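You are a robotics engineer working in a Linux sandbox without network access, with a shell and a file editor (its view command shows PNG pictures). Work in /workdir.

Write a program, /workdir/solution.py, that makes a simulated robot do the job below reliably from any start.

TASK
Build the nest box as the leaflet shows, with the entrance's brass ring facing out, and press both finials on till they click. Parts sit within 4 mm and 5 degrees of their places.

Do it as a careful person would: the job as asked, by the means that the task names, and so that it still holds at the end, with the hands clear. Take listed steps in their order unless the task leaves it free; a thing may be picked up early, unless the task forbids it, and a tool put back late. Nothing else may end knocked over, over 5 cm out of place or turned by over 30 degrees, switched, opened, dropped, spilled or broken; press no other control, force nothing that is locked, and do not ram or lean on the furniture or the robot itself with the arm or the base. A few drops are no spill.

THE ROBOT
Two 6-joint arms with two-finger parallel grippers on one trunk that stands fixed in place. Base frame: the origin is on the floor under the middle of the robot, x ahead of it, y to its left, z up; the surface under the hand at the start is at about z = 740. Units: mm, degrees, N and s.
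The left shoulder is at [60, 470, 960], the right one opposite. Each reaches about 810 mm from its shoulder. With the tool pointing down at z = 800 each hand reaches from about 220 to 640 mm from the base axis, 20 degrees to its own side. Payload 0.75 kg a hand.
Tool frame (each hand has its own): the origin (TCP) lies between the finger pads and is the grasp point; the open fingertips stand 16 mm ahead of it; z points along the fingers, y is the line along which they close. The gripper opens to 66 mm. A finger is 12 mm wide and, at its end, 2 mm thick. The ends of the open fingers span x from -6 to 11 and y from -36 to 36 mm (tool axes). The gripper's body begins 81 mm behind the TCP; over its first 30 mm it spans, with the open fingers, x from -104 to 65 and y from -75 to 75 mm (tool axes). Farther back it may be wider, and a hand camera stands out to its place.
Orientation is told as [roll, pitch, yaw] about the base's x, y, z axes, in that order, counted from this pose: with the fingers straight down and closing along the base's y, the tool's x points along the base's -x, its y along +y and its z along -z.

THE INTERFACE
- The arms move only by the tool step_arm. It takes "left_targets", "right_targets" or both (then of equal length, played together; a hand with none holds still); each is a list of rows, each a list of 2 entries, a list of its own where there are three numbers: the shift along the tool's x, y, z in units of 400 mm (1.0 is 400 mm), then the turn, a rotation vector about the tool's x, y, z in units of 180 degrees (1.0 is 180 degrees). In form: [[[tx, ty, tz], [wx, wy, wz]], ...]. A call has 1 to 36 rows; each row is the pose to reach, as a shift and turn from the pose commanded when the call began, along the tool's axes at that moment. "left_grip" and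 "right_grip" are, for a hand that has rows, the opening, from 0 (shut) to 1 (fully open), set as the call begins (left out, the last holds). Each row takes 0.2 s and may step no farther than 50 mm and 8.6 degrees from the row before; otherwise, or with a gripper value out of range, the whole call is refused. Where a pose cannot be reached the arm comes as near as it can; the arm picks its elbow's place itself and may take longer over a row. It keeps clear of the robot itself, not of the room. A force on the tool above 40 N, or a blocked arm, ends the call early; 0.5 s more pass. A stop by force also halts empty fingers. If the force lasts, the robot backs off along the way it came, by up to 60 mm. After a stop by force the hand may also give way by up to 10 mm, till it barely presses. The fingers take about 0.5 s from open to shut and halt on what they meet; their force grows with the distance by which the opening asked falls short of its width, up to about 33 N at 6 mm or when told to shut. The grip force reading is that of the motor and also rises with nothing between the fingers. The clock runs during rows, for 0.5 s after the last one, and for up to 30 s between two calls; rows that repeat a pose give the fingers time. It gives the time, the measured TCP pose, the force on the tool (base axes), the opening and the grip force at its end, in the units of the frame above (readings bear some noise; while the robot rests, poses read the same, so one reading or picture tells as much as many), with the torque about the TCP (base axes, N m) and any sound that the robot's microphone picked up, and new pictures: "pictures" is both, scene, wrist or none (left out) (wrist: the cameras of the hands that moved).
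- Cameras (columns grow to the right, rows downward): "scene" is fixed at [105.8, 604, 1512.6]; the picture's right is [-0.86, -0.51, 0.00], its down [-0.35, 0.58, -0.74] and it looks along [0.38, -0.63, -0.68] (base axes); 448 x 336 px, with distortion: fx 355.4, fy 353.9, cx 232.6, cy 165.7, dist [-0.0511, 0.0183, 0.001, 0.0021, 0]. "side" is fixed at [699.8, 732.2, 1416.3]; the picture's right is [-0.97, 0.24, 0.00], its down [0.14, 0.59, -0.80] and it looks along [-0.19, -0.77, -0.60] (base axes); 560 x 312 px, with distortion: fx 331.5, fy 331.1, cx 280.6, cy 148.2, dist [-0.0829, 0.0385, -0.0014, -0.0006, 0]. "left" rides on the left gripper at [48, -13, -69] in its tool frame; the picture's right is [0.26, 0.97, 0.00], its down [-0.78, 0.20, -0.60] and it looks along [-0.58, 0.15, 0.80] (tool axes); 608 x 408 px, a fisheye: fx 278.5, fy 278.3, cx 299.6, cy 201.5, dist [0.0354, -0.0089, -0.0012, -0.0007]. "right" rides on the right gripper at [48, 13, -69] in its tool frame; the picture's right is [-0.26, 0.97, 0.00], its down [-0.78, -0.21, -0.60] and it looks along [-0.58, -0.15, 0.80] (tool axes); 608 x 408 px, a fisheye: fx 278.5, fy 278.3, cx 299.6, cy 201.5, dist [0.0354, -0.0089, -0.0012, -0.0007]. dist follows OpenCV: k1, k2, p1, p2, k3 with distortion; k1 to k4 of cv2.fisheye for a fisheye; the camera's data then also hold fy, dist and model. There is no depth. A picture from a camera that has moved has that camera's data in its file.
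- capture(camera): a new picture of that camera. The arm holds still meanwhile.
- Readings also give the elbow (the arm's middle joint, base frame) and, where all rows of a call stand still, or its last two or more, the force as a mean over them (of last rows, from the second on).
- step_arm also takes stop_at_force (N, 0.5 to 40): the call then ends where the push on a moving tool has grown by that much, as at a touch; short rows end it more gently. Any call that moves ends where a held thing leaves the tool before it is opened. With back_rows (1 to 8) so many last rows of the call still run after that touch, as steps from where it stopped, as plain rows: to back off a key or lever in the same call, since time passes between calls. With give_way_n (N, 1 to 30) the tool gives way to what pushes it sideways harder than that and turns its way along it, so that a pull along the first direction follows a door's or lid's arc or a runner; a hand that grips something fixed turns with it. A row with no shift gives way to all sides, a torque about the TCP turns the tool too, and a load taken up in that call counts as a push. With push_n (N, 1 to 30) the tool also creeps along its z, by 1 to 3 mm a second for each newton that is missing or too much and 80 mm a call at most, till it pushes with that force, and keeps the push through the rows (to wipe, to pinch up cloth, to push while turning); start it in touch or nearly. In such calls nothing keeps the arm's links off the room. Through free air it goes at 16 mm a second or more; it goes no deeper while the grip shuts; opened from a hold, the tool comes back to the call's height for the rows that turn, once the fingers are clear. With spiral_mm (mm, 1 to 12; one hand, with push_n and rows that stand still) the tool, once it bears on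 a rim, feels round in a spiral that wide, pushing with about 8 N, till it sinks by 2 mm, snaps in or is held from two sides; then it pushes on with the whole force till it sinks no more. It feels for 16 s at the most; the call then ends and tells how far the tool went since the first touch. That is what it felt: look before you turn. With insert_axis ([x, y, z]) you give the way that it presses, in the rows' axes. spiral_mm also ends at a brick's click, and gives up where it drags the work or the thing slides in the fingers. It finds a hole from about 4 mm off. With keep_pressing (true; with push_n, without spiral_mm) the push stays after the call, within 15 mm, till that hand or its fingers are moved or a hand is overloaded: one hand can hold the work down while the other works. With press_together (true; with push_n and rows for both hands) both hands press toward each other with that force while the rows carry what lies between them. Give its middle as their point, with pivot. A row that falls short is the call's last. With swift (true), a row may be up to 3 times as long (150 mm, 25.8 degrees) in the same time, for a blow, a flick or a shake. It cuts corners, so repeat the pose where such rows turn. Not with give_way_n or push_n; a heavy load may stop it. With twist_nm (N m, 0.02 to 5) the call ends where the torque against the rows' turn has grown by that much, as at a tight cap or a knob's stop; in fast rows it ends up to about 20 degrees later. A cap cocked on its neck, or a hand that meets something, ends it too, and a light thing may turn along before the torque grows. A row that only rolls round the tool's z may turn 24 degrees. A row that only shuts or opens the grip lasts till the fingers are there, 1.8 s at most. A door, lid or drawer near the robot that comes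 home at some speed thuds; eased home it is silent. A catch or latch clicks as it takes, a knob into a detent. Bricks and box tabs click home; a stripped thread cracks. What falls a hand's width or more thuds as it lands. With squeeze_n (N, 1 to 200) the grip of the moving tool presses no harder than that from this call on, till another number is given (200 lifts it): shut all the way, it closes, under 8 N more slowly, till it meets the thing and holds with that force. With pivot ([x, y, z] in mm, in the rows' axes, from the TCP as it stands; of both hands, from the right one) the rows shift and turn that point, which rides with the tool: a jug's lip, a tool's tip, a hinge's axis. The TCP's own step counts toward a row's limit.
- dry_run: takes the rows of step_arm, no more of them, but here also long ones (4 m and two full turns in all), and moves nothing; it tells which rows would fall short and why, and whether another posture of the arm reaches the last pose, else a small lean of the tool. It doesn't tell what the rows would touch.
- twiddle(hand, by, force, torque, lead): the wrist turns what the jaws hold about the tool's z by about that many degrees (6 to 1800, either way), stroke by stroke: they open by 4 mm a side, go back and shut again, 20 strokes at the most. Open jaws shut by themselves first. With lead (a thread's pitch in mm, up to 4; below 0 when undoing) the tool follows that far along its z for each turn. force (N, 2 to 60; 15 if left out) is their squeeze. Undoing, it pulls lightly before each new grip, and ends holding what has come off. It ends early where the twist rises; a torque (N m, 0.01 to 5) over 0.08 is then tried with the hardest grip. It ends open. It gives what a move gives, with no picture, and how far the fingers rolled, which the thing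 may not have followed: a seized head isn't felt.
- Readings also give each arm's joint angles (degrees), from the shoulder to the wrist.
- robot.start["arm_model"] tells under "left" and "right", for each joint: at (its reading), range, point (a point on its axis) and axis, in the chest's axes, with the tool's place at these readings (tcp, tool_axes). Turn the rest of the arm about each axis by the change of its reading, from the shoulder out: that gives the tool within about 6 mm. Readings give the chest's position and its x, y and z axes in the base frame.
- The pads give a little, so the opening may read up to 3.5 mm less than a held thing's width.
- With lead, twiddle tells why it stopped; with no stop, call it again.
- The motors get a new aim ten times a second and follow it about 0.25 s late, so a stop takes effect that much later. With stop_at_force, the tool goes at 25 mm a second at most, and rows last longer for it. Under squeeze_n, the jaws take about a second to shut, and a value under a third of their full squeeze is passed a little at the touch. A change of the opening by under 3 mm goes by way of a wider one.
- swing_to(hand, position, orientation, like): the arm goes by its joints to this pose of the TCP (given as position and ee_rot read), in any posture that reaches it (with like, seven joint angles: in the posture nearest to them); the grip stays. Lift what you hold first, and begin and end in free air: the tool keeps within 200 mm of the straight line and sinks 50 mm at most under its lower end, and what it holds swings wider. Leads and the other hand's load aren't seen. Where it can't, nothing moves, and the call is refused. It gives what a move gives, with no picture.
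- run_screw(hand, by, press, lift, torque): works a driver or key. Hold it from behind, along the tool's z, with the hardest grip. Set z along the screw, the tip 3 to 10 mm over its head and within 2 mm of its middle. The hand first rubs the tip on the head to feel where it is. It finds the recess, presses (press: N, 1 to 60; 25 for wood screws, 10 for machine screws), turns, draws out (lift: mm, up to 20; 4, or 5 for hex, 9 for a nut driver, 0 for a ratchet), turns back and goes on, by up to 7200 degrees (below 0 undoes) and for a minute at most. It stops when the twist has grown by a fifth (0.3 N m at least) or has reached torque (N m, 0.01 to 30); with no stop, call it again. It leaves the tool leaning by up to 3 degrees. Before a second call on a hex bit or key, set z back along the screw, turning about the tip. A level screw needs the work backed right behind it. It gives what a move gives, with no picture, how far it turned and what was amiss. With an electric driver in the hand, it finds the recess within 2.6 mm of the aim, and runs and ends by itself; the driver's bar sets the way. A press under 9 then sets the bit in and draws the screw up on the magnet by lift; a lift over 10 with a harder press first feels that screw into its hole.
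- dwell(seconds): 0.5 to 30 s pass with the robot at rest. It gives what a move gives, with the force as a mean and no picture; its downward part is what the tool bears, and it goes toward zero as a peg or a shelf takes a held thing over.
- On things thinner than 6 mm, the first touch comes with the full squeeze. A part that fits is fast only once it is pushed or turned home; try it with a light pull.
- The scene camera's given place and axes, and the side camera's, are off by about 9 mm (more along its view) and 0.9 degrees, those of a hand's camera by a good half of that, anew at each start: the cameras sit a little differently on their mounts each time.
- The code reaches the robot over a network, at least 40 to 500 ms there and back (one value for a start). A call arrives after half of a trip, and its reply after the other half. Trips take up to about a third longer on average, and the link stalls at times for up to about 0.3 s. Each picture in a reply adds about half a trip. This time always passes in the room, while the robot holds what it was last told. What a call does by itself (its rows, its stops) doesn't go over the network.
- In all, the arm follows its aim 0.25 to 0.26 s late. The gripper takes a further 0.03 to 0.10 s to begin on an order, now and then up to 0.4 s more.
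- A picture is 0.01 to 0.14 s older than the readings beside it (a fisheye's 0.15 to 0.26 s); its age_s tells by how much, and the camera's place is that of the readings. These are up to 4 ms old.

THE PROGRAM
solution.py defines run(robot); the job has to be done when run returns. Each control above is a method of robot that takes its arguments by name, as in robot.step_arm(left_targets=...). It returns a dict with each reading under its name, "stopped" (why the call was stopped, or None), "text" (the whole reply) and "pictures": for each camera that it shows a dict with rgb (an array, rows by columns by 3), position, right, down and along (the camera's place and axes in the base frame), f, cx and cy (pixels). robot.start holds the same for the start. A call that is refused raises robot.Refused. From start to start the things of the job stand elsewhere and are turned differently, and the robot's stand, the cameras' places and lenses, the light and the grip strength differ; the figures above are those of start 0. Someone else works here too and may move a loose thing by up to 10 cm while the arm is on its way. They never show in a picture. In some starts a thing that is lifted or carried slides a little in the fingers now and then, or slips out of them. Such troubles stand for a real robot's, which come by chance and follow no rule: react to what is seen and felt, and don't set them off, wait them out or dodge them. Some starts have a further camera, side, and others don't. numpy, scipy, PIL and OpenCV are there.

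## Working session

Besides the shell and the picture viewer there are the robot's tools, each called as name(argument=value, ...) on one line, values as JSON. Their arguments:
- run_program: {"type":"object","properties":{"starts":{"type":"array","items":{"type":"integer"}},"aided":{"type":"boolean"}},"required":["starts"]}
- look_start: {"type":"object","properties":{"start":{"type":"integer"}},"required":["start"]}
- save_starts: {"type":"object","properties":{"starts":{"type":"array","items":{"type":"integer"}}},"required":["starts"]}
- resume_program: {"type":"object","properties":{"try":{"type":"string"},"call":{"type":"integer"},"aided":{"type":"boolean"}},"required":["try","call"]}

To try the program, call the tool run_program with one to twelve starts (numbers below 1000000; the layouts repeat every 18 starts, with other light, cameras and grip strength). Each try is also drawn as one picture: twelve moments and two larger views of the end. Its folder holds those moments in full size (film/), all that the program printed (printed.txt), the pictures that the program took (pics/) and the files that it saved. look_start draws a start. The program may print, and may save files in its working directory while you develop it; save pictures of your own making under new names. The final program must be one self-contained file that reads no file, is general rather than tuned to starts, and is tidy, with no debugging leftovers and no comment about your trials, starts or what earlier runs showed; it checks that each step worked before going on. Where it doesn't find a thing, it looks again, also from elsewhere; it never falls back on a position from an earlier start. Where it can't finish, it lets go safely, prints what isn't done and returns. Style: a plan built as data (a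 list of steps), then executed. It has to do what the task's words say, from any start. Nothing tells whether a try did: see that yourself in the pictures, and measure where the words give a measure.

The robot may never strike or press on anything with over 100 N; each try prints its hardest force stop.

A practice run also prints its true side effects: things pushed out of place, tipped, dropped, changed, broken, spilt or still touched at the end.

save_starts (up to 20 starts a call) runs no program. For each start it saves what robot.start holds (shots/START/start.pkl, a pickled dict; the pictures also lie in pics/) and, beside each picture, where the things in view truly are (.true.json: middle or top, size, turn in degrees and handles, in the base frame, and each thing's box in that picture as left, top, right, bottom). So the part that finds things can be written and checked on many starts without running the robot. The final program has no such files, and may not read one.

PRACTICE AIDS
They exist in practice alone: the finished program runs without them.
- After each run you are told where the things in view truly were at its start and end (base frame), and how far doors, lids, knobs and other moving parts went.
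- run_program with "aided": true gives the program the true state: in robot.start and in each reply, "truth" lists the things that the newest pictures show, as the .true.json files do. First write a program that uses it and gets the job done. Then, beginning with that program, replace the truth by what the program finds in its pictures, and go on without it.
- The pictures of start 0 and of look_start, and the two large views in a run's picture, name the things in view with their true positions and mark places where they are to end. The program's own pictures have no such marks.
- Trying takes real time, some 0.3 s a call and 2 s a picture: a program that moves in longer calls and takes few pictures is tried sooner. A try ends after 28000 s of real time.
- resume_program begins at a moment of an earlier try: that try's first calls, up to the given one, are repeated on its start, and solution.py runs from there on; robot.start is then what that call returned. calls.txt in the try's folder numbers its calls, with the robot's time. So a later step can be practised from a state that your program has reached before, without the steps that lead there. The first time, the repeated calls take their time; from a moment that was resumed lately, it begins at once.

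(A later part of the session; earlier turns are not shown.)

```bash
cd /workdir; cat src/a_head.py src/b_shape.py src/c_kin.py
```

```text
"""Builds the nest box. Lengths are in mm, angles in degrees, poses are 4 x 4 matrices."""
import collections
import itertools
import math

import cv2
import numpy as np
from scipy.spatial import ConvexHull, cKDTree

TABLE, OPEN = 740.0, 66.0
DOWN = np.diag([-1.0, 1.0, -1.0])
UP = np.array([0.0, 0.0, 1.0])


class Trouble(Exception):
    """A step did not work out."""


class Dropped(Trouble):
    """A part has left the fingers."""


# ---------------------------------------------------------------- geometry

def norm(v):
    return np.linalg.norm(v, axis=-1)


def unit(v):
    v = np.asarray(v, float)
    return v / (norm(v)[..., None] + 1e-12)


def turn(vector):
    return cv2.Rodrigues(np.radians(np.asarray(vector, float)))[0]


def turn_of(R):
    return np.degrees(cv2.Rodrigues(np.ascontiguousarray(R[:3, :3]))[0].ravel())


def rx(angle):
    c, s = math.cos(math.radians(angle)), math.sin(math.radians(angle))
    return np.array([[1, 0, 0], [0, c, -s], [0, s, c]])


def ry(angle):
    c, s = math.cos(math.radians(angle)), math.sin(math.radians(angle))
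    return np.array([[c, 0, s], [0, 1, 0], [-s, 0, c]])


def rz(angle):
    c, s = math.cos(math.radians(angle)), math.sin(math.radians(angle))
    return np.array([[c, -s, 0], [s, c, 0], [0, 0, 1]])


def pose(place=(0, 0, 0), R=None):
    T = np.eye(4)
    T[:3, 3] = place
    if R is not None:
        T[:3, :3] = R
    return T


def inv(T):
    return pose(-T[:3, :3].T @ T[:3, 3], T[:3, :3].T)


def apply(T, points):
    return np.asarray(points, float) @ T[:3, :3].T + T[:3, 3]


def shifted(T, by):
    return pose(by) @ T


def nudge(twist):
    return pose(twist[:3], turn(twist[3:]))


def twist_of(T):
    return np.concatenate([T[:3, 3], turn_of(T)])


def adjoint(T):
    """Takes a small twist from the frame T to the frame that T is given in."""
    A = np.zeros((6, 6))
    A[:3, :3] = A[3:, 3:] = T[:3, :3]
    A[:3, 3:] = np.radians(np.cross(T[:3, 3], T[:3, :3].T).T)
    return A


def blend(A, B, part):
    return pose(A[:3, 3] + part * (B[:3, 3] - A[:3, 3]), A[:3, :3] @ turn(part * turn_of(inv(A) @ B)))


def yaw_of(T):
    return math.degrees(math.atan2(T[1, 0], T[0, 0]))


def tilt_of(T):
    return math.degrees(math.acos(min(1.0, T[2, 2])))


def circle(centre, axis, radius, count):
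    axis = unit(axis)
    u = unit(np.cross(axis, [1, 0, 0] if abs(axis[0]) < 0.9 else [0, 1, 0]))
    angle = np.arange(count)[:, None] * 2 * math.pi / count
    return np.asarray(centre, float) + radius * (np.cos(angle) * u + np.sin(angle) * np.cross(axis, u))


# ---------------------------------------------------------------- shapes

class Shape:
    """Convex solids, which hide and collide, with the sharp edges and turned profiles that a camera sees."""

    def __init__(self):
        self.hulls, self.lines, self.turned = [], [], []

    def solid(self, corners):
        self.hulls.append(np.asarray(corners, float))
        return self

    def path(self, points, closed=True):
        points = np.asarray(points, float)
        self.lines += list(zip(points, np.roll(points, -1, 0)))[:None if closed else -1]
        return self

    def prism(self, outline, low, high, axes=(0, 1, 2), solid=True, edges=True, upright=None):
        ends = np.zeros((2, len(outline), 3))
        ends[:, :, list(axes[:2])] = outline
        ends[:, :, axes[2]] = [[low], [high]]
        if solid:
            self.solid(np.vstack(ends))
        if edges:
            self.path(ends[0]).path(ends[1])
            self.lines += [(ends[0, i], ends[1, i]) for i in upright or range(len(outline))]
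        return self

    def box(self, low, high, **how):
        outline = [(low[0], low[1]), (high[0], low[1]), (high[0], high[1]), (low[0], high[1])]
        return self.prism(outline, low[2], high[2], **how)

    def ring(self, centre, axis, radius, count=12):
        return self.path(circle(centre, axis, radius / math.cos(math.pi / count / 1.2), count))

    def lathe(self, origin, axis, profile, rims=()):
        origin, axis = np.asarray(origin, float), unit(axis)
        for (r0, h0), (r1, h1) in zip(profile, profile[1:]):
            if h1 != h0:
                self.turned.append((origin + axis * h0, origin + axis * h1, r0, r1))
                self.solid(np.vstack([circle(origin + axis * h, axis, r, 8) for r, h in ((r0, h0), (r1, h1))]))
        for i in rims:
            self.ring(origin + axis * profile[i][1], axis, profile[i][0])
        return self

    def finish(self, spacing=9.0):
        planes, skin = [], []
        for corners in self.hulls:
            hull = ConvexHull(corners)
            planes.append(hull.equations[np.unique(hull.equations.round(4), axis=0, return_index=True)[1]])
            for i, j in zip(*np.nonzero(hull.neighbors > np.arange(len(hull.neighbors))[:, None])):
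                if hull.equations[i, :3] @ hull.equations[hull.neighbors[i, j], :3] < 0.99:
                    a, b = corners[np.delete(hull.simplices[i], j)]
                    skin.append(np.linspace(a, b, 2 + int(norm(b - a) / spacing)))
        skin = np.vstack(skin)
        self.skin = skin[np.unique((skin / 3).round(), axis=0, return_index=True)[1]]
        self.planes = np.vstack(planes)
        self.first = np.cumsum([0] + [len(p) for p in planes])[:-1]
        self.corners = np.vstack(self.hulls)
        self.low, self.high = self.corners.min(0), self.corners.max(0)
        self.middle, self.radius = (self.low + self.high) / 2, norm(self.high - self.low) / 2
        self.lines = np.array(self.lines).reshape(-1, 2, 3)
        return self

    def edges(self, eye):
        """The sharp edges, and the outlines of the turned pieces as seen from eye."""
        lines = [self.lines]
        for a, b, r0, r1 in self.turned:
            axis = unit(b - a)
            up = (eye - a) @ axis
            out = eye - a - up * axis
            cos = (r0 + (r1 - r0) / norm(b - a) * up) / (norm(out) + 1e-9)
            for sign in (-1, 1):
                n = unit(out) * cos + sign * np.cross(axis, unit(out)) * math.sqrt(max(0.0, 1 - cos * cos))
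                lines.append([[a + r0 * n, b + r1 * n]] if abs(cos) < 0.98 else [[a, a]])
        return np.vstack(lines)

    def outline(self, eye, step):
        """Points on the edges, step radians apart, with their tangents and the number of their edge."""
        lines = self.edges(eye)
        span = lines[:, 1] - lines[:, 0]
        length = norm(span)
        count = np.maximum(1, np.round(length / (step * norm(lines.mean(1) - eye)))).astype(int) * (length > 0.1)
        edge = np.repeat(np.arange(len(lines)), count)
        part = (np.arange(len(edge)) - (np.cumsum(count) - count)[edge] + 0.5) / count[edge]
        return lines[edge, 0] + span[edge] * part[:, None], unit(span[edge]), edge

    def hides(self, eye, points, margin=-0.25):
        """Which of the points lie behind this shape."""
        ray = points - eye
        ray[np.abs(ray) < 1e-9] = 1e-9
        a, b = (self.low - 1 - abs(margin) - eye) / ray, (self.high + 1 + abs(margin) - eye) / ray
        near = np.minimum(a, b).max(1).clip(0) < np.maximum(a, b).min(1).clip(None, 1)
        if near.any():
            rate = ray[near] @ self.planes[:, :3].T
            rate[np.abs(rate) < 1e-9] = 1e-9
            t = (margin - self.planes[:, :3] @ eye - self.planes[:, 3]) / rate
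            enter = np.maximum.reduceat(np.where(rate < 0, t, 0.0), self.first, axis=1)
            leave = np.minimum.reduceat(np.where(rate > 0, t, 1.0), self.first, axis=1)
            near[near] = (enter.clip(0) < leave.clip(None, 1)).any(1)
        return near

    def gap(self, points, within=30.0):
        """About how far the nearest of the points lies outside this shape, up to within."""
        points = points[((points > self.low - within) & (points < self.high + within)).all(1)]
        if not len(points):
            return within
        heights = points @ self.planes[:, :3].T + self.planes[:, 3]
        return min(within, np.maximum.reduceat(heights, self.first, axis=1).min())


def cut_corners(half_x, low, high, cut):
    return [(cut - half_x, low), (half_x - cut, low), (half_x, low + cut), (half_x, high - cut),
            (half_x - cut, high), (cut - half_x, high), (-half_x, high - cut), (-half_x, low + cut)]


PITCH = 56.0
CORNERS = [(PITCH, PITCH), (-PITCH, PITCH), (-PITCH, -PITCH), (PITCH, -PITCH)]


def floor_shape():
    shape = Shape().prism(cut_corners(80, -80, 80, 4), 0, 18)
    for x, y in CORNERS:
        shape.path([(x + u, y + v, 18) for u, v in ((8, 8), (8, -8), (-8, -8), (-8, 8))])
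    return shape


def post_shape():
    """The origin is at the shoulder; the grooves face +x and +y."""
    w, d = 4.3, 8.0
    outline = [(-14, -14), (14, -14), (14, -w), (d, -w), (d, w), (14, w),
               (14, 14), (w, 14), (w, d), (-w, d), (-w, 14), (-14, 14)]
    shape = Shape().prism(outline, 0, 140, solid=False, upright=[0, 1, 2, 5, 6, 7, 10, 11])
    for high in ((d, d), (14, -w), (-w, 14)):
        shape.box((-14, -14, 0), (*high, 140), edges=False)
    shape.box((w, w, 0), (14, 14, 140), edges=False).box((-7.7, -7.7, -16), (7.7, 7.7, 0), edges=False)
    for x, y in itertools.product((-7.7, 7.7), repeat=2):
        shape.path([(x, y, 0), (x, y, -14)], False)
    return shape.lathe((0, 0, 140), UP, [(3.9, 0), (3.9, 9.5), (2.2, 12)], rims=[0])


def wall_shape(entrance):
    """The brass ring is on the -y face."""
    shape = Shape().prism(cut_corners(47.5, 0, 139, 1.5), -4, 4, axes=(0, 2, 1), upright=[1, 2, 3, 4, 5, 6, 7, 0])
    if entrance:
        shape.ring((0, -4.3, 102), (0, 1, 0), 25.3, 24)
        for y in (-4, 4):
            shape.ring((0, y, 102), (0, 1, 0), 13.5, 16).ring((0, y, 60), (0, 1, 0), 3.9)
    return shape


def gable_shape():
    shape = Shape().prism([(-70, 0), (70, 0), (70, 16), (15, 71), (-15, 71), (-70, 16)], -12, 12, axes=(0, 2, 1))
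    shape.lathe((0, 0, 71), UP, [(3.85, 0), (3.85, 29), (2.6, 32)], rims=[0])
    for side in (1, -1):
        shape.lathe((side * 53.9, 0, 32.1), (side, 0, 1), [(3.8, 0), (3.8, 12), (2, 15)], rims=[0])
    return shape


ROOF_HOLE = 55.0


def roof_shape():
    shape = Shape().box((-88, -5, 0), (88, 5, 110))
    for x, y in itertools.product((-PITCH, PITCH), (-5, 5)):
        shape.ring((x, y, ROOF_HOLE), (0, 1, 0), 4)
    return shape


def ridge_shape():
    outline = [(-13.5, 0), (13.5, 0), (23, 9.2), (23, 12.8), (14, 22), (-14, 22), (-23, 12.8), (-23, 9.2)]
    shape = Shape().prism(outline, -88, 88, axes=(1, 2, 0))
    return shape.ring((-PITCH, 0, 22), UP, 3.9).ring((PITCH, 0, 22), UP, 3.9)


def finger_shape(side):
    """A finger whose tip lies at y = 0."""
    def mirrored(points):
        return np.array(points, float) * [1, side, 1]
    tip = [(8, 0.2, 15.5), (-2, 0.2, 15.5), (8, 1.9, 15.5), (-2, 1.9, 15.5)]
    shape = Shape().solid(mirrored(tip + [(-27.1, 7.1, -55), (19.2, 6, -40), (19.2, 25.8, -40), (-24, 20, -55),
                                          (15, 7, -55), (15, 27, -55)]))
    shape.solid(mirrored(np.vstack([circle((19.9, y, -49.4), (0, 1, 0), 8, 8) for y in (6, 27)])))
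    shape.solid(mirrored(list(itertools.product((-20, 22), (8, 30), (-82, -55)))))
    return shape.path(mirrored([(-19.6, 5.0, -34), tip[1], tip[0]]), False).path(
        mirrored([tip[2], (16.7, 20.4, -27.5)]), False)


def palm_shape():
    shape = Shape().box((-32, -62, -135), (32, 62, -81), edges=False)
    shape.box((-104, -30, -140), (-30, 30, -81), edges=False).box((30, -32, -105), (65, 32, -72), edges=False)
    return shape.box((-35, -35, -235), (35, 35, -135), edges=False)


SHAPES = {name: shape.finish() for name, shape in {
    'floor': floor_shape(), 'post': post_shape(), 'wall': wall_shape(False), 'entrance': wall_shape(True),
    'gable': gable_shape(), 'roof': roof_shape(), 'ridge': ridge_shape(),
    'finial': Shape().lathe((0, 0, 0), UP, [(10.6, 0), (10.6, 11.5), (6, 13.7), (11.7, 20.7), (9.9, 27.9), (0.5, 33)],
                            rims=[0, 1, 3, 4]),
    'perch': Shape().lathe((0, 0, 0), (-1, 0, 0), [(2.4, -16), (3.6, -14), (3.6, 0), (6.6, 0), (6.6, 30), (4.5, 34)],
                           rims=[0, 3, 5]),
    'post rack': Shape().box((-125, -25, 0), (125, 25, 20)),
    'wall rack': Shape().box((-55, -96, 0), (55, 96, 28)),
    'roof rack': Shape().box((-60, -47, 0), (60, 47, 28)),
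    'leaflet': Shape().prism([(-80, 0), (120, 0), (80, 270), (72, 270)], -220, 220, axes=(0, 2, 1), edges=False),
    'finger+': finger_shape(1), 'finger-': finger_shape(-1), 'palm': palm_shape(),
    'link': Shape().box((-28, -28, -20), (28, 28, 310), edges=False),
}.items()}


# ---------------------------------------------------------------- the arms' geometry

UPPER, BEND, FORE, HAND = math.hypot(300, 60), math.degrees(math.atan2(60, 300)), 300.0, 199.8
LOWEST = np.array([-170.0, -95.0, 36.0, -165.0, 16.0, -168.0])
HIGHEST = np.array([170.0, 67.0, 170.0, 165.0, 121.0, 168.0])
LEVER = np.array([9.0, 9.0, 7.0, 3.0, 3.5, 1.5])
ARM_DOUBT = np.array([3, 3, 2, 0.3, 0.3, 0.3] + [1.5, 1.2, 1.2, 2, 2, 2] + [0.25] * 3 + [4, 4, 4, 0.3, 0.3, 0.3]
                     + [0.45, 0.45, 0.45, 0.1, 0.1, 0.1])
BASE, ZERO, SAG, MOUNT, WOBBLE = slice(0, 6), slice(6, 12), slice(12, 15), slice(15, 21), slice(21, 27)


class Arm:
    """Joint angles are those of the motors; error holds what parts the true hand and its camera from them."""

    def __init__(self, name, start, first):
        self.name, self.side = name, -1.0 if name == 'left' else 1.0
        self.shoulder = np.array([60.0, -470.0 * self.side, 960.0])
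        self.slot = slice(first, first + len(ARM_DOUBT))
        self.error = np.zeros(len(ARM_DOUBT))
        self.lens = inv(self.read_pose(start)) @ camera_pose(start['pictures'][name])
        self.read(start)
        self.held = self.grip = None
        self.command, self.heading = self.q.copy(), np.zeros(6)
        self.table_tone = np.log([115.0, 118.0, 108.0])

    def read_pose(self, reply):
        roll, pitch, yaw = reply[self.name + '_ee_rot']
        return pose(reply[self.name + '_position'], rz(yaw) @ ry(pitch) @ rx(roll) @ DOWN)

    def read(self, reply):
        read = np.array(reply[self.name + '_joint angles'])[[0, 1, 3, 4, 5, 6]]
        q = self.solve_plain(self.read_pose(reply))
        self.q = q if (np.abs(q - read) < 1.5).all() else read
        self.width = reply[self.name + '_gripper_width']
        self.force = np.array(reply.get(self.name + '_mean force', reply[self.name + '_force']))

    def chain(self, q):
        """The joints' places and axes, and the tool's pose, for a flawless arm."""
        A = rz(self.side * q[0])
        elbow = self.shoulder + A @ ry(q[1] + BEND)[:, 2] * UPPER
        B = A @ ry(q[1] + q[2])
        wrist = elbow + B[:, 2] * FORE
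        C = B @ rz(self.side * q[3]) @ ry(q[4])
        places = np.array([self.shoulder, self.shoulder, elbow, wrist, wrist, wrist])
        axes = np.array([self.side * UP, A[:, 1], A[:, 1], self.side * B[:, 2], C[:, 1], self.side * C[:, 2]])
        return places, axes, pose(wrist + C[:, 2] * HAND, C @ rz(self.side * q[5]))

    def solve_plain(self, T):
        """The joint angles of a flawless arm for one pose or many; not a number where out of reach."""
        w = T[..., :3, 3] - HAND * T[..., :3, 2] - self.shoulder
        d = norm(w)
        d = np.where((d > 50) & (d < UPPER + FORE - 0.5), d, np.nan)
        heading, lean = np.arctan2(w[..., 1], w[..., 0]), np.arccos(w[..., 2] / d)
        upper = lean - np.arccos((UPPER ** 2 + d * d - FORE ** 2) / (2 * UPPER * d)) - math.radians(BEND)
        fore = lean + np.arccos((FORE ** 2 + d * d - UPPER ** 2) / (2 * FORE * d))
        c, s, cf, sf = (f(angle)[..., None] for angle in (heading, fore) for f in (np.cos, np.sin))
        out, y = c * T[..., 0, :3] + s * T[..., 1, :3], c * T[..., 1, :3] - s * T[..., 0, :3]
        x, z = cf * out - sf * T[..., 2, :3], sf * out + cf * T[..., 2, :3]
        q = [self.side * heading, upper, fore - upper, self.side * np.arctan2(y[..., 2], x[..., 2]),
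             np.arccos(z[..., 2].clip(-1, 1)), self.side * np.arctan2(z[..., 1], -z[..., 0])]
        return np.degrees(np.stack(q, -1))

    @staticmethod
    def loads(q):
        """How much the arm's weight bends each of three joints."""
        q = np.radians(q)
        upper, fore = np.sin(q[..., 1] + math.radians(BEND)), np.sin(q[..., 1] + q[..., 2])
        hand = np.sin(q[..., 1] + q[..., 2] + q[..., 4])
        L = np.zeros(q.shape + (3,))
        L[..., 1, 0], L[..., 2, 1], L[..., 4, 2] = 0.8 * upper + 0.5 * fore + 0.1 * hand, fore + 0.2 * hand, hand
        return L

    def offsets(self, q):
        return self.error[ZERO] + self.loads(q) @ self.error[SAG]

    def stand(self):
        return pose(self.shoulder) @ nudge(self.error[BASE]) @ pose(-self.shoulder)

    def tool(self, q=None):
        q = self.q if q is None else q
        return self.stand() @ self.chain(q + self.offsets(q))[2] @ nudge(self.error[WOBBLE])

    def mount(self):
        return self.lens @ nudge(self.error[MOUNT])

    def camera(self, q=None):
        return self.tool(q) @ self.mount()

    def solve_all(self, T):
        """The motor angles that truly bring the tool to each pose."""
        q = self.solve_plain(inv(self.stand()) @ T @ inv(nudge(self.error[WOBBLE])))
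        return q - self.offsets(q)

    def solve(self, T, spare=0.0):
        q = self.solve_all(T)
        return q if ((q >= LOWEST + spare) & (q <= HIGHEST - spare)).all() else None

    def strain(self, T):
        """For each pose, a price that rises near the joints' limits and is endless past them."""
        q = self.solve_all(T)
        room = np.minimum(q - LOWEST, HIGHEST - q)
        price = ((1 - room / [20, 10, 28, 25, 25, 25]).clip(0) ** 2).sum(-1) * 10 + np.abs(q[..., 3]) / 90
        return np.where((room > 2).all(-1), price, np.inf)

    def rates(self, q, about):
        """How a degree of each joint shifts the point about and turns the tool, in the base's axes."""
        places, axes, _ = self.chain(q + self.offsets(q))
        return np.vstack([np.radians(np.cross(axes, about - places)).T, axes.T])

    def sway(self, size):
        """How the tool's twist in the base frame follows from the state."""
        J = np.zeros((6, size))
        own = J[:, self.slot]
        own[:, BASE], own[:, ZERO] = adjoint(pose(self.shoulder)), self.rates(self.q, np.zeros(3))
        own[:, SAG], own[:, WOBBLE] = own[:, ZERO] @ self.loads(self.q), adjoint(self.tool())
        return J

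    def hand(self, T, width):
        return [(SHAPES['finger+'], T @ pose((0, width / 2, 0))), (SHAPES['finger-'], T @ pose((0, -width / 2, 0))),
                (SHAPES['palm'], T)]

    def links(self, q):
        places, axes, _ = self.chain(q + self.offsets(q))
        along = unit(np.diff(places[1:4], axis=0))
        return [(SHAPES['link'], pose(p, np.array([np.cross(axes[1], z), axes[1], z]).T))
                for p, z in zip(places[1:3], along)]

    def bulk(self, q, width):
        return self.hand(self.tool(q), width) + self.links(q)


def aim(place, heading, tilt=0.0, roll=0.0):
    """A tool pose whose fingers lean from straight down toward heading; roll 180 puts the camera on top."""
    return pose(place, rz(heading) @ ry(-tilt) @ DOWN @ rz(roll))
```

```bash
cd /workdir; cat src/d_world.py src/e_find.py
```

```text
# ---------------------------------------------------------------- pictures

def camera_pose(picture):
    u, _, vt = np.linalg.svd(np.array([picture['right'], picture['down'], picture['along']], float).T)
    return pose(picture['position'], u @ vt)


class Shot:
    """A picture from a hand's fisheye camera."""

    def __init__(self, picture):
        self.rgb, self.k = picture['rgb'], picture['dist']
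        self.focal = np.array([picture['f'], picture['fy']])
        self.centre = np.array([picture['cx'], picture['cy']])
        self.size = np.array(self.rgb.shape[1::-1])
        self.image = cv2.GaussianBlur(self.rgb.astype(np.float32), (0, 0), 0.6)
        self.image = 16 * np.sqrt(self.image + 20)
        self.blurred = {}

    def project(self, points):
        k = self.k
        r = np.hypot(points[..., 0], points[..., 1]) + 1e-9
        t = np.arctan2(r, points[..., 2])
        s = np.minimum(t * t, 2.0)
        scale = t * (1 + s * (k[0] + s * (k[1] + s * (k[2] + s * k[3])))) / r
        return points[..., :2] * scale[..., None] * self.focal + self.centre

    def rays(self, pixels):
        k = self.k
        flat = (np.asarray(pixels, float) - self.centre) / self.focal
        t = d = norm(flat) + 1e-9
        for _ in range(6):
            s = t * t
            t = d / (1 + s * (k[0] + s * (k[1] + s * (k[2] + s * k[3]))))
        return np.concatenate([flat * (np.sin(t) / d)[..., None], np.cos(t)[..., None]], -1)

    def inside(self, pixels):
        return ((pixels > 4) & (pixels < self.size - 5)).all(-1) & (norm(pixels - self.centre) < 292)

    @staticmethod
    def sample(image, pixels):
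        return cv2.remap(image, pixels.astype(np.float32), None, cv2.INTER_LINEAR)

    def grain(self, blur):
        """The edges' directions as doubled angles, as long as the edge is clear."""
        if not self.blurred:
            gx, gy = cv2.Sobel(self.image, -1, 1, 0) / 8, cv2.Sobel(self.image, -1, 0, 1) / 8
            power = (gx * gx + gy * gy).sum(2) + 50
            self.blurred[0] = np.dstack([(gx * gx - gy * gy).sum(2) / power, 2 * (gx * gy).sum(2) / power])
        if blur not in self.blurred:
            self.blurred[blur] = cv2.GaussianBlur(self.blurred[0], (0, 0), blur)
        return self.blurred[blur]

    def crossings(self, pixels, normals, reach):
        """The offsets and strengths of the three clearest edges across each pixel."""
        steps = np.arange(-reach - 1, reach + 1.01, 0.5)
        line = pixels[:, None] + normals[:, None] * steps[:, None]
        along = (normals[:, ::-1] * [1.3, -1.3])[:, None]
        profile = sum(self.sample(self.image, line + k * along) for k in (-1, 0, 1)) / 3
        slope = norm(profile[:, 2:] - profile[:, :-2])
        a, b, c = slope[:, :-2], slope[:, 1:-1], slope[:, 2:]
        strength = np.where((b > a) & (b >= c) & (b > 3), b, 0)
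        offset = steps[2:-2] + 0.25 * (a - c) / np.minimum(a - 2 * b + c, -1e-6)
        best = np.argsort(-strength, 1)[:, :3]
        return np.take_along_axis(offset, best, 1), np.take_along_axis(strength, best, 1)


class Trace:
    """The visible edge points of one shape in one picture, and how they move with its twist in the camera's frame."""

    def __init__(self, shot, shape, T, screens, step):
        points, tangents, self.edge = shape.outline(inv(T)[:3, 3], step)
        points, tangents = apply(T, points), tangents @ T[:3, :3].T
        self.pixels = shot.project(points)
        along = shot.project(points + 0.1 * tangents) - self.pixels
        keep = shot.inside(self.pixels) & (norm(along) * norm(points) > 0.02 * shot.focal[0]) & (norm(points) > 15)
        for screen, back, margin in screens:
            if keep.any():
                keep[keep] = ~screen.hides(back[:3, 3], apply(back, points[keep]), margin)
        self.points, self.pixels, self.edge = points[keep], self.pixels[keep], self.edge[keep]
        self.normals = unit(along[keep, ::-1] * [-1, 1])
        flow = np.stack([shot.project(self.points + d) - self.pixels for d in 0.01 * np.eye(3)], -1) / 0.01
        self.flow = np.concatenate([flow, np.radians(np.cross(self.points[:, None], flow))], -1)
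        self.rate = np.einsum('ni,nij->nj', self.normals, self.flow)
        self.weight = 1 / (1 + np.bincount(self.edge)[self.edge] / 5.0) if keep.any() else np.zeros(0)

    def __len__(self):
        return len(self.edge)

    def spread(self, doubt):
        """By how many pixels the edges may be off, given the twist's covariance."""
        return math.sqrt(max(0.0, np.percentile(((self.rate @ doubt) * self.rate).sum(1), 85)))

    def match(self, moved, width):
        miss = self.offsets - moved[:, None]
        trust = self.strengths ** 2 / (self.strengths ** 2 + 50) / (1 + (miss / width) ** 2) ** 2
        rows, best = np.arange(len(miss)), trust.argmax(1)
        return self.offsets[rows, best], trust[rows, best] * self.weight


def root(covariance):
    values, vectors = np.linalg.eigh(covariance)
    return vectors * np.sqrt(values.clip(0))


def sweep(shot, traces, doubt, spread):
    """Searches the twist, drawn from the covariance doubt, that lays the traces on the picture's edges."""
    pick = slice(None, None, 1 + sum(map(len, traces)) // 350)
    pixels, normals, flow = (np.concatenate([getattr(t, key) for t in traces])[pick]
                             for key in ('pixels', 'normals', 'flow'))
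    doubled = np.stack([normals[:, 0] ** 2 - normals[:, 1] ** 2, 2 * normals[:, 0] * normals[:, 1]], -1)
    scale = root(doubt)
    flow = (flow.reshape(-1, 6) @ scale).T.astype(np.float32)
    random = np.random.default_rng(0)
    best, size = np.zeros((1, 6)), 1.3
    while True:
        blur = 4 if size * spread > 8 else 2 if size * spread > 2.5 else 1
        count = 700 if len(best) > 1 else int(min(4000, 500 + 200 * spread))
        tries = best[random.integers(len(best), size=count)] + size * random.normal(size=(count, 6))
        tries[:len(best)] = best
        places = (tries.astype(np.float32) @ flow).reshape(count, -1, 2) + pixels.astype(np.float32)
        seen = shot.sample(shot.grain(blur), places).reshape(count, -1) @ doubled.ravel().astype(np.float32)
        score = seen / len(pixels) * blur ** 0.7 - 0.004 * (tries ** 2).sum(1)
        best = tries[np.argsort(-score)[:12]]
        if size * spread < 0.8:
            return scale @ best[0]
        size *= 0.55


# ---------------------------------------------------------------- what is where

ON_TABLE = np.array([1, 1, 0.02, 0.01, 0.01, 1])


class Body:
    """A thing whose pose is given in its holder's frame: the room, an arm's tool or another body."""

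    def __init__(self, kind, first):
        self.kind, self.shape, self.slot = kind, SHAPES[kind], slice(first, first + 6)
        self.holder, self.local = None, np.eye(4)
        self.fit, self.seen, self.home, self.origin, self.lost = 0.0, 0, None, None, False

    def pose(self):
        if self.holder is None:
            return self.local
        return (self.holder.tool() if isinstance(self.holder, Arm) else self.holder.pose()) @ self.local

    def middle(self):
        return apply(self.pose(), self.shape.middle)

    def carrier(self):
        return self.holder.carrier() if isinstance(self.holder, Body) else self.holder

    def sway(self, size):
        J = np.zeros((6, size)) if self.holder is None else self.holder.sway(size)
        J[:, self.slot] = adjoint(self.pose())
        return J


class World:
    """A Kalman filter over the arms' errors and the bodies' poses, fed by edges in the hands' pictures."""

    def __init__(self, start):
        self.arms = [Arm(name, start, i * len(ARM_DOUBT)) for i, name in enumerate(('left', 'right'))]
        self.cov = np.diag(np.tile(ARM_DOUBT, 2) ** 2)
        self.bodies, self.table = [], None

    def other(self, arm):
        return self.arms[arm is self.arms[0]]

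    def of_kind(self, *kinds):
        return [body for body in self.bodies if body.kind in kinds]

    def add(self, kind, local, doubt, holder=None):
        body = Body(kind, len(self.cov))
        self.cov = np.pad(self.cov, (0, 6))
        self.bodies.append(body)
        self.put(body, local, doubt, holder)
        return body

    def put(self, body, local, doubt, holder=None, about=None):
        body.local, body.holder = local, holder
        self.cov[body.slot], self.cov[:, body.slot] = 0, 0
        self.loosen(body, doubt, about)

    def loosen(self, body, doubt, about=None):
        """Adds doubt, given in the frame about that rides with the body."""
        A = np.eye(6) if about is None else adjoint(about)
        self.cov[body.slot, body.slot] += A @ np.diag(np.square(doubt)) @ A.T

    def relabel(self, body, kind, yaw):
        body.kind, body.shape = kind, SHAPES[kind]
        self.reframe(body, pose(R=rz(yaw)))

    def reframe(self, body, T):
        """Counts the body's pose from its frame T on."""
        A = adjoint(inv(T))
        body.local = body.local @ T
        self.cov[body.slot] = A @ self.cov[body.slot]
        self.cov[:, body.slot] = self.cov[:, body.slot] @ A.T

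    def hand_over(self, body, holder):
        """Gives the body a new holder and leaves it where it is."""
        size, T = len(self.cov), body.pose()
        J = body.sway(size) - (0 if holder is None else holder.sway(size))
        F = np.eye(size)
        F[body.slot] = adjoint(inv(T)) @ J
        self.cov = F @ self.cov @ F.T
        body.holder, body.local = holder, np.eye(4)
        body.local = inv(body.pose()) @ T

    def read(self, reply):
        for arm in self.arms:
            before = arm.q
            arm.read(reply)
            keep = math.exp(-np.abs(arm.q - before).max() / 25 - 0.03)
            rows = np.arange(arm.slot.start, arm.slot.stop)[WOBBLE]
            arm.error[WOBBLE] *= keep
            self.cov[rows] *= keep
            self.cov[:, rows] *= keep
            self.cov[rows, rows] += (1 - keep ** 2) * ARM_DOUBT[WOBBLE] ** 2

    def state(self):
        return [arm.error for arm in self.arms], [body.local for body in self.bodies]

    def set_state(self, state, change):
        for arm, error in zip(self.arms, state[0]):
            arm.error = error + change[arm.slot]
        for body, local in zip(self.bodies, state[1]):
            body.local = local @ nudge(change[body.slot])

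    def link(self, arm, body):
        """How the body's twist in the arm's camera frame follows from the state; None stands for the room."""
        size = len(self.cov)
        J = (0 if body is None else body.sway(size)) - arm.sway(size)
        J = adjoint(inv(arm.camera())) @ J
        J[:, arm.slot][:, MOUNT] -= np.eye(6)
        return J

    def screens(self, arm, camera=None):
        """All that may hide something from the arm's camera."""
        other, C = self.other(arm), arm.camera() if camera is None else camera
        things = [(body.shape, body.pose(), -0.25) for body in self.bodies]
        things += [(shape, T, 1.0) for shape, T in arm.hand(C @ inv(arm.mount()), arm.width)[:2]]
        things += [(shape, T, 2.0) for shape, T in other.bulk(other.q, other.width)]
        return [(shape, inv(T) @ C, margin) for shape, T, margin in things]

    def hidden(self, arm, points, camera=None):
        C = arm.camera() if camera is None else camera
        local = apply(inv(C), points)
        return np.any([shape.hides(back[:3, 3], apply(back, local), margin)
                       for shape, back, margin in self.screens(arm, C)], 0)

    def traces(self, arm, shot, bodies, step=0.014):
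        back, screens, found = inv(arm.camera()), self.screens(arm), {}
        for body in bodies:
            if isinstance(body, Body):
                found[body] = Trace(shot, body.shape, back @ body.pose(), screens, step)
            else:
                shape, T = arm.hand(inv(arm.mount()), arm.width)[body]
                found[body] = Trace(shot, shape, T, [s for s in screens if s[2] < 0 or s[2] > 1], 2 * step)
        return {body: trace for body, trace in found.items() if len(trace) >= 8}

    def adjust(self, arm, shot, bodies, guess, widths):
        """Fits the state to the edges of these bodies (0 and 1 are the arm's fingers), starting from guess."""
        state, size = self.state(), len(self.cov)
        change, cov, traces = guess, self.cov, {}
        for width in widths:
            self.set_state(state, change)
            traces = self.traces(arm, shot, bodies)
            if not traces:
                break
            links = {body: self.link(arm, body if isinstance(body, Body) else arm) for body in traces}
            discount_crowded(list(traces.values()))
            for trace in traces.values():
                trace.offsets, trace.strengths = shot.crossings(trace.pixels, trace.normals, max(3, int(3 * width)))
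            start = change
            for _ in range(4):
                H, g = np.zeros((size, size)), np.zeros(size)
                for body, trace in traces.items():
                    A = links[body]
                    moved = trace.rate @ (A @ (change - start))
                    offset, trust = trace.match(moved, width)
                    weighted = trace.rate.T * trust / max(0.5, 0.5 * width) ** 2
                    H += A.T @ (weighted @ trace.rate) @ A
                    g += A.T @ (weighted @ offset)
                    near = (np.abs(trace.offsets - moved[:, None]) < 1) & (trace.strengths > 4)
                    trace.fit = np.average(near.any(1), weights=trace.clear)
                cov = np.linalg.solve(np.eye(size) + self.cov @ H, self.cov)
                change = cov @ (g + H @ start)
        self.set_state(state, np.zeros(size))
        return change, (cov + cov.T) / 2, traces

    def see(self, arm, shot, least=0.5):
        """Takes in a picture. Each body in view gets a fit: the share of its edges that were found."""
        state, change, cov = self.state(), np.zeros(len(self.cov)), self.cov
        traces = self.traces(arm, shot, [0, 1] + self.bodies, 0.025)
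        links = {body: self.link(arm, body if isinstance(body, Body) else arm) for body in traces}
        room = self.link(arm, None)
        fingers = [body for body in (0, 1) if body in traces]
        standing = [body for body in traces if body not in fingers and body.carrier() is None
                    and traces[body].spread((links[body] - room) @ cov @ (links[body] - room).T) < 4]
        things = [body for body in traces if body not in fingers]
        families = [[body for body in things if head in (body, body.holder)] for head in self.bodies]
        groups = [fingers, standing] + [family for family in families if len(family) > 1] + [[body] for body in things]
        for group in filter(None, groups):
            A = links[max(group, key=lambda body: len(traces[body]))]
            doubt = A @ cov @ A.T
            spread = np.median([traces[body].spread(doubt) for body in group])
            if spread > 1.2:
                self.set_state(state, change)
                now = list(self.traces(arm, shot, group, 0.02).values())
                if now:
                    twist = sweep(shot, now, doubt, spread)
                    info = sum(t.rate.T @ t.rate / len(t) for t in now) * 8
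                    gain = cov @ A.T @ np.linalg.solve(np.eye(6) + info @ doubt, info)
                    change = change + cov @ A.T @ np.linalg.solve(doubt + 1e-6 * np.eye(6), twist)
                    cov = cov - gain @ A @ cov
        self.set_state(state, np.zeros(len(cov)))
        change, cov, traces = self.adjust(arm, shot, list(traces), change, (2.0, 1.2, 0.8))
        good = [body for body, trace in traces.items() if trace.fit >= least]
        for body in self.bodies:
            body.fit, body.seen = (traces[body].fit, len(traces[body])) if body in traces else (0.0, 0)
        if len(good) < len(traces):
            change, cov, _ = self.adjust(arm, shot, good, change, (1.2, 0.8))
        if good:
            self.set_state(state, change)
            self.cov = cov
        return good

    def insist(self, view, body, loose, doubts, about=None):
        """Where the body fits the picture badly, tries whether loose, which carries it, lies farther off."""
        for doubt in doubts:
            if body.fit > 0.8:
                break
            state, cov, fits = self.state(), self.cov.copy(), [(each.fit, each.seen) for each in self.bodies]
            needed, seen = max(0.55, body.fit + 0.1), body.seen
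            self.loosen(loose, doubt, about)
            self.see(view.arm, view.shot)
            if body.fit < needed or body.seen < 0.6 * seen:
                self.set_state(state, np.zeros(len(cov)))
                self.cov = cov
                for each, marks in zip(self.bodies, fits):
                    each.fit, each.seen = marks


def discount_crowded(traces):
    """Edges that run side by side within a few pixels blur into each other and count for little."""
    pixels, normals = (np.concatenate([getattr(t, key) for t in traces]) for key in ('pixels', 'normals'))
    edge = np.concatenate([t.edge + 1000 * k for k, t in enumerate(traces)])
    i, j = cKDTree(pixels).query_pairs(4.0, output_type='ndarray').T
    across = np.abs(((pixels[j] - pixels[i]) * normals[i]).sum(1))
    close = (edge[i] != edge[j]) & (np.abs((normals[i] * normals[j]).sum(1)) > 0.85) & (across > 0.7) & (across < 3)
    clear = np.ones(len(edge))
    clear[i[close]] = clear[j[close]] = 0.1
    for trace, part in zip(traces, np.split(clear, np.cumsum([len(t) for t in traces])[:-1])):
        trace.clear, trace.weight = part, trace.weight * part




# ---------------------------------------------------------------- finding things

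RACKS = {'post rack': ('post', [(x, 0, 20) for x in (-97.5, -32.5, 32.5, 97.5)], (-14, -14, 0), (14, 14, 140)),
         'wall rack': ('wall', [(0, y, 8) for y in (-75, -25, 25, 75)], (-47.5, -4, 20), (47.5, 4, 139)),
         'roof rack': ('roof', [(0, y, 8) for y in (-25, 25)], (-88, -5, 20), (88, 5, 110))}
LYING = {'perch': 6.6, 'gable': 0.0, 'ridge': 0.0, 'finial': 0.0}
ANYWHERE = np.array([[180, -600], [880, -600], [880, 650], [180, 650]], np.float32)


def footprint(shape, *poses):
    return cv2.convexHull(np.vstack([apply(T, shape.corners)[:, :2] for T in poses]).astype(np.float32))[:, 0]


def apart(a, b):
    """About how far two convex outlines lie apart; below 0 where they overlap."""
    ways = unit(np.vstack([np.roll(outline, 1, 0) - outline for outline in (a, b)])[:, ::-1] * [1, -1])
    a, b = a @ ways.T, b @ ways.T
    return np.maximum(a.min(0) - b.max(0), b.min(0) - a.max(0)).max()


def depth_in(outline, points):
    """How far each point lies inside the convex outline."""
    inward = unit(np.roll(outline, -1, 0) - outline)[:, ::-1] * [-1, 1]
    return (points[..., :2] @ inward.T - (outline * inward).sum(1)).min(-1)


def table_grid(step, low=ANYWHERE.min(0), high=ANYWHERE.max(0)):
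    return np.moveaxis(np.mgrid[low[0]:high[0]:step, low[1]:high[1]:step, TABLE:TABLE + 1][..., 0], 0, -1)


class View:
    """A picture and its readings. For each colour, a map tells where that colour is, where the bare table is, and
    where nothing can be told."""

    def __init__(self, arm, shot, reply):
        self.arm, self.shot, self.reply = arm, shot, reply
        self.tone = np.log(cv2.GaussianBlur(shot.rgb.astype(np.float32), (0, 0), 0.8) + 8)

    def settle(self, world):
        """Notes where the camera is and blanks what is already known."""
        arm, shot = self.arm, self.shot
        self.back = inv(arm.camera()).astype(np.float32)
        self.open = np.zeros(shot.rgb.shape[:2], np.float32)
        cv2.circle(self.open, shot.centre.astype(int), 292, 1, -1)
        for shape, back, margin in world.screens(arm):
            self.blank(shape, inv(back), 3 if margin < 0 else 12)
        pixels = self.pixels(table_grid(12, (330, -400), (640, 450)))
        tones = shot.sample(self.tone, pixels)[shot.sample(self.open, pixels) > 0.9]
        if len(tones) > 60:
            arm.table_tone = np.median(tones[tones[:, 0] - tones[:, 1] < np.percentile(tones[:, 0] - tones[:, 1], 70)], 0)
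        r, g, b = np.moveaxis(self.tone - arm.table_tone, -1, 0)
        warm, blue, light = r - g, b - g, (r + g + b) / 3
        self.colours = {'table': (np.abs(warm) < 0.08) & (blue < 0.05) & (light < 0.33) & (light > -0.8),
                        'white': (np.abs(warm - 0.05) < 0.08) & (light > 0.33), 'teal': warm < -0.2,
                        'wood': (warm > 0.13) & (warm < 0.62), 'red': warm > 0.62}

    def blank(self, shape, T, margin):
        for corners in shape.hulls:
            ends = apply(T, corners)
            points = np.vstack([(ends + (ends[:, None] - ends) * part).reshape(-1, 3) for part in (0.25, 0.5)] + [ends])
            points = points[points[:, 2] > 0.25 * norm(points)]
            if len(points):
                hull = cv2.convexHull(self.shot.project(points).astype(np.int32))
                cv2.fillConvexPoly(self.open, hull, 0)
                cv2.polylines(self.open, [hull], True, 0, margin)

    def pixels(self, points):
        return self.shot.project(points.astype(np.float32) @ self.back[:3, :3].T + self.back[:3, 3]).astype(np.float32)

    def liking(self, colour):
        return self.open * (np.where(self.colours[colour], 1, -0.3) - 0.9 * self.colours['table']).astype(np.float32)


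def table_outline(views):
    grid = table_grid(6)
    votes = sum(view.shot.sample(view.open * (view.colours['table'] - np.float32(0.3)), view.pixels(grid))
                for view in views)
    labels = cv2.connectedComponents(cv2.morphologyEx((votes > 0.5).astype(np.uint8), cv2.MORPH_OPEN, np.ones((5, 5))))[1]
    bare = (labels > 0) & (np.bincount(labels.ravel())[labels] > 150)
    if not bare.any():
        raise Trouble('the table is not in sight')
    return cv2.convexHull(grid[bare][:, :2].astype(np.float32))[:, 0]


class Likeness:
    """What a thing looks like as it rests on the table; it looks the same again after a turn by period."""

    def __init__(self, shape, colour, period, rest=np.eye(4), coloured=slice(None)):
        self.shape, self.colour, self.period, self.rest = shape, colour, period, rest
        hulls = shape.hulls[coloured]
        random, sizes = np.random.default_rng(0), np.array([ConvexHull(h).area for h in hulls])
        picks = [hulls[i] for i in random.choice(len(hulls), 60, p=sizes / sizes.sum())]
        self.inner = np.array([random.dirichlet(np.full(len(h), 1.5 / len(h))) @ h * 0.8 + 0.2 * h.mean(0) for h in picks])
        outline = footprint(shape, rest)
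        ways = circle((0, 0, 0), UP, 1, 16)[:, :2]
        self.halo = apply(inv(rest), np.pad(outline[(outline @ ways.T).argmax(0)] + 12 * ways, ((0, 0), (0, 1))))
        self.step = float(np.clip(shape.radius / 11, 6, 18))

    def poses(self, spots):
        """The poses for rows of x, y and yaw."""
        T = np.tile(pose((0, 0, TABLE)), (len(spots), 1, 1))
        c, s = np.cos(np.radians(spots[:, 2])), np.sin(np.radians(spots[:, 2]))
        T[:, :2, 3], T[:, 0, 0], T[:, 1, 1], T[:, 1, 0], T[:, 0, 1] = spots[:, :2], c, c, s, -s
        return (T @ self.rest).astype(np.float32)

    def pixels(self, view, spots, points):
        T = self.poses(spots)
        return view.pixels(points.astype(np.float32) @ T[:, :3, :3].transpose(0, 2, 1) + T[:, None, :3, 3])

    def by_colour(self, views, spots, count=60):
        return np.array([view.shot.sample(view.like, self.pixels(view, spots, self.inner[:count])).mean(1)
                         for view in views])

    def rate(self, views, spots, blur):
        """For each view and spot, how well the colour and the edges agree, and how much bare table lies around."""
        colour, edges, halo = self.by_colour(views, spots), [], []
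        for view in views:
            eye = apply(inv(view.back @ self.poses(spots[:1])[0]), np.zeros(3))
            points, tangents, _ = self.shape.outline(eye, 0.01)
            if blur < 4:
                keep = ~self.shape.hides(eye, points)
                points, tangents = points[keep], tangents[keep]
            pick = np.linspace(0, len(points) - 1, 90).astype(int)
            pixels, ends = (self.pixels(view, spots, points[pick] + k * tangents[pick]) for k in (0, 1))
            u, v = np.moveaxis(unit(ends - pixels), -1, 0)
            grain = view.shot.sample(view.shot.grain(blur), pixels)
            agree = (grain[..., 0] * (v * v - u * u) - grain[..., 1] * 2 * u * v) * blur ** 0.5
            edges.append((agree * view.shot.sample(view.open, pixels)).mean(1))
            halo.append(view.shot.sample(view.open * view.colours['table'], self.pixels(view, spots, self.halo)).mean(1))
        return colour, np.array(edges), np.array(halo)

    def score(self, views, spots, blur):
        colour, edges, halo = self.rate(views, spots, blur)
        return (colour + 2 * edges + 0.5 * halo).sum(0)

    def hunt(self, views, table, taken=()):
        """The best pose on the table clear of the outlines taken, its score, and its best marks in any one view."""
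        for view in views:
            view.like = view.liking(self.colour)
        spots = table_grid(self.step, table.min(0), table.max(0)).reshape(-1, 3) * [1, 1, 0]
        spots = spots[depth_in(table, spots) > 14]
        for outline in taken:
            spots = spots[depth_in(outline, spots) < 0]
        yaws = np.arange(0, self.period, math.degrees(self.step / self.shape.radius))
        rough = np.max([self.by_colour(views, spots + [0, 0, yaw], 8).sum(0) for yaw in yaws[::1 + len(yaws) // 5]], 0)
        spots = spots[np.argsort(-rough)[:min(300, (rough > 0.1).sum())]]
        if not len(spots):
            return None, 0, np.zeros(3)
        spots = (spots[:, None] + np.outer(yaws, UP)).reshape(-1, 3)
        spots = spots[np.argsort(-self.by_colour(views, spots, 20).sum(0))[:1200]]
        spots = spots[np.argsort(-self.score(views, spots, 4))]
        found, random = [], np.random.default_rng(0)
        size = np.array([1, 1, 57 / self.shape.radius]) * self.step
        while len(spots) and len(found) < 6:
            best = spots[0]
            spots = spots[norm((spots - best) / size) > 2.5]
            for share in (0.6, 0.3, 0.12):
                tries = np.vstack([best, best + share * size * random.normal(size=(80, 3))])
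                scores = self.score(views, tries, 2)
                best = tries[scores.argmax()]
            found.append((scores.max(), best))
        score, best = max(found, key=lambda option: option[0])
        marks = np.array(self.rate(views, best[None], 2))[..., 0]
        return self.poses(best[None])[0].astype(float), score, marks[:, (marks[0] + 2 * marks[1]).argmax()]


def rack_likeness(name):
    kind, places, low, high = RACKS[name]
    shape = Shape().box(SHAPES[name].low, SHAPES[name].high)
    for place in np.array(places):
        shape.box(place + low, place + high)
    return Likeness(shape.finish(), 'teal' if kind == 'roof' else 'wood', 180, coloured=slice(kind == 'roof', None))


PANEL = Shape().prism([(-76, 0), (-73, 0), (79, 264), (76, 264)], -215, 215, axes=(0, 2, 1)).finish(40)
LIKENESS = {name: rack_likeness(name) for name in RACKS} | {
    'leaflet': Likeness(PANEL, 'white', 360), 'floor': Likeness(SHAPES['floor'], 'wood', 90),
    'gable': Likeness(SHAPES['gable'], 'wood', 180), 'ridge': Likeness(SHAPES['ridge'], 'white', 180),
    'finial': Likeness(SHAPES['finial'], 'red', 1),
    'perch': Likeness(SHAPES['perch'], 'wood', 360, pose((9, 0, LYING['perch'])))}
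```

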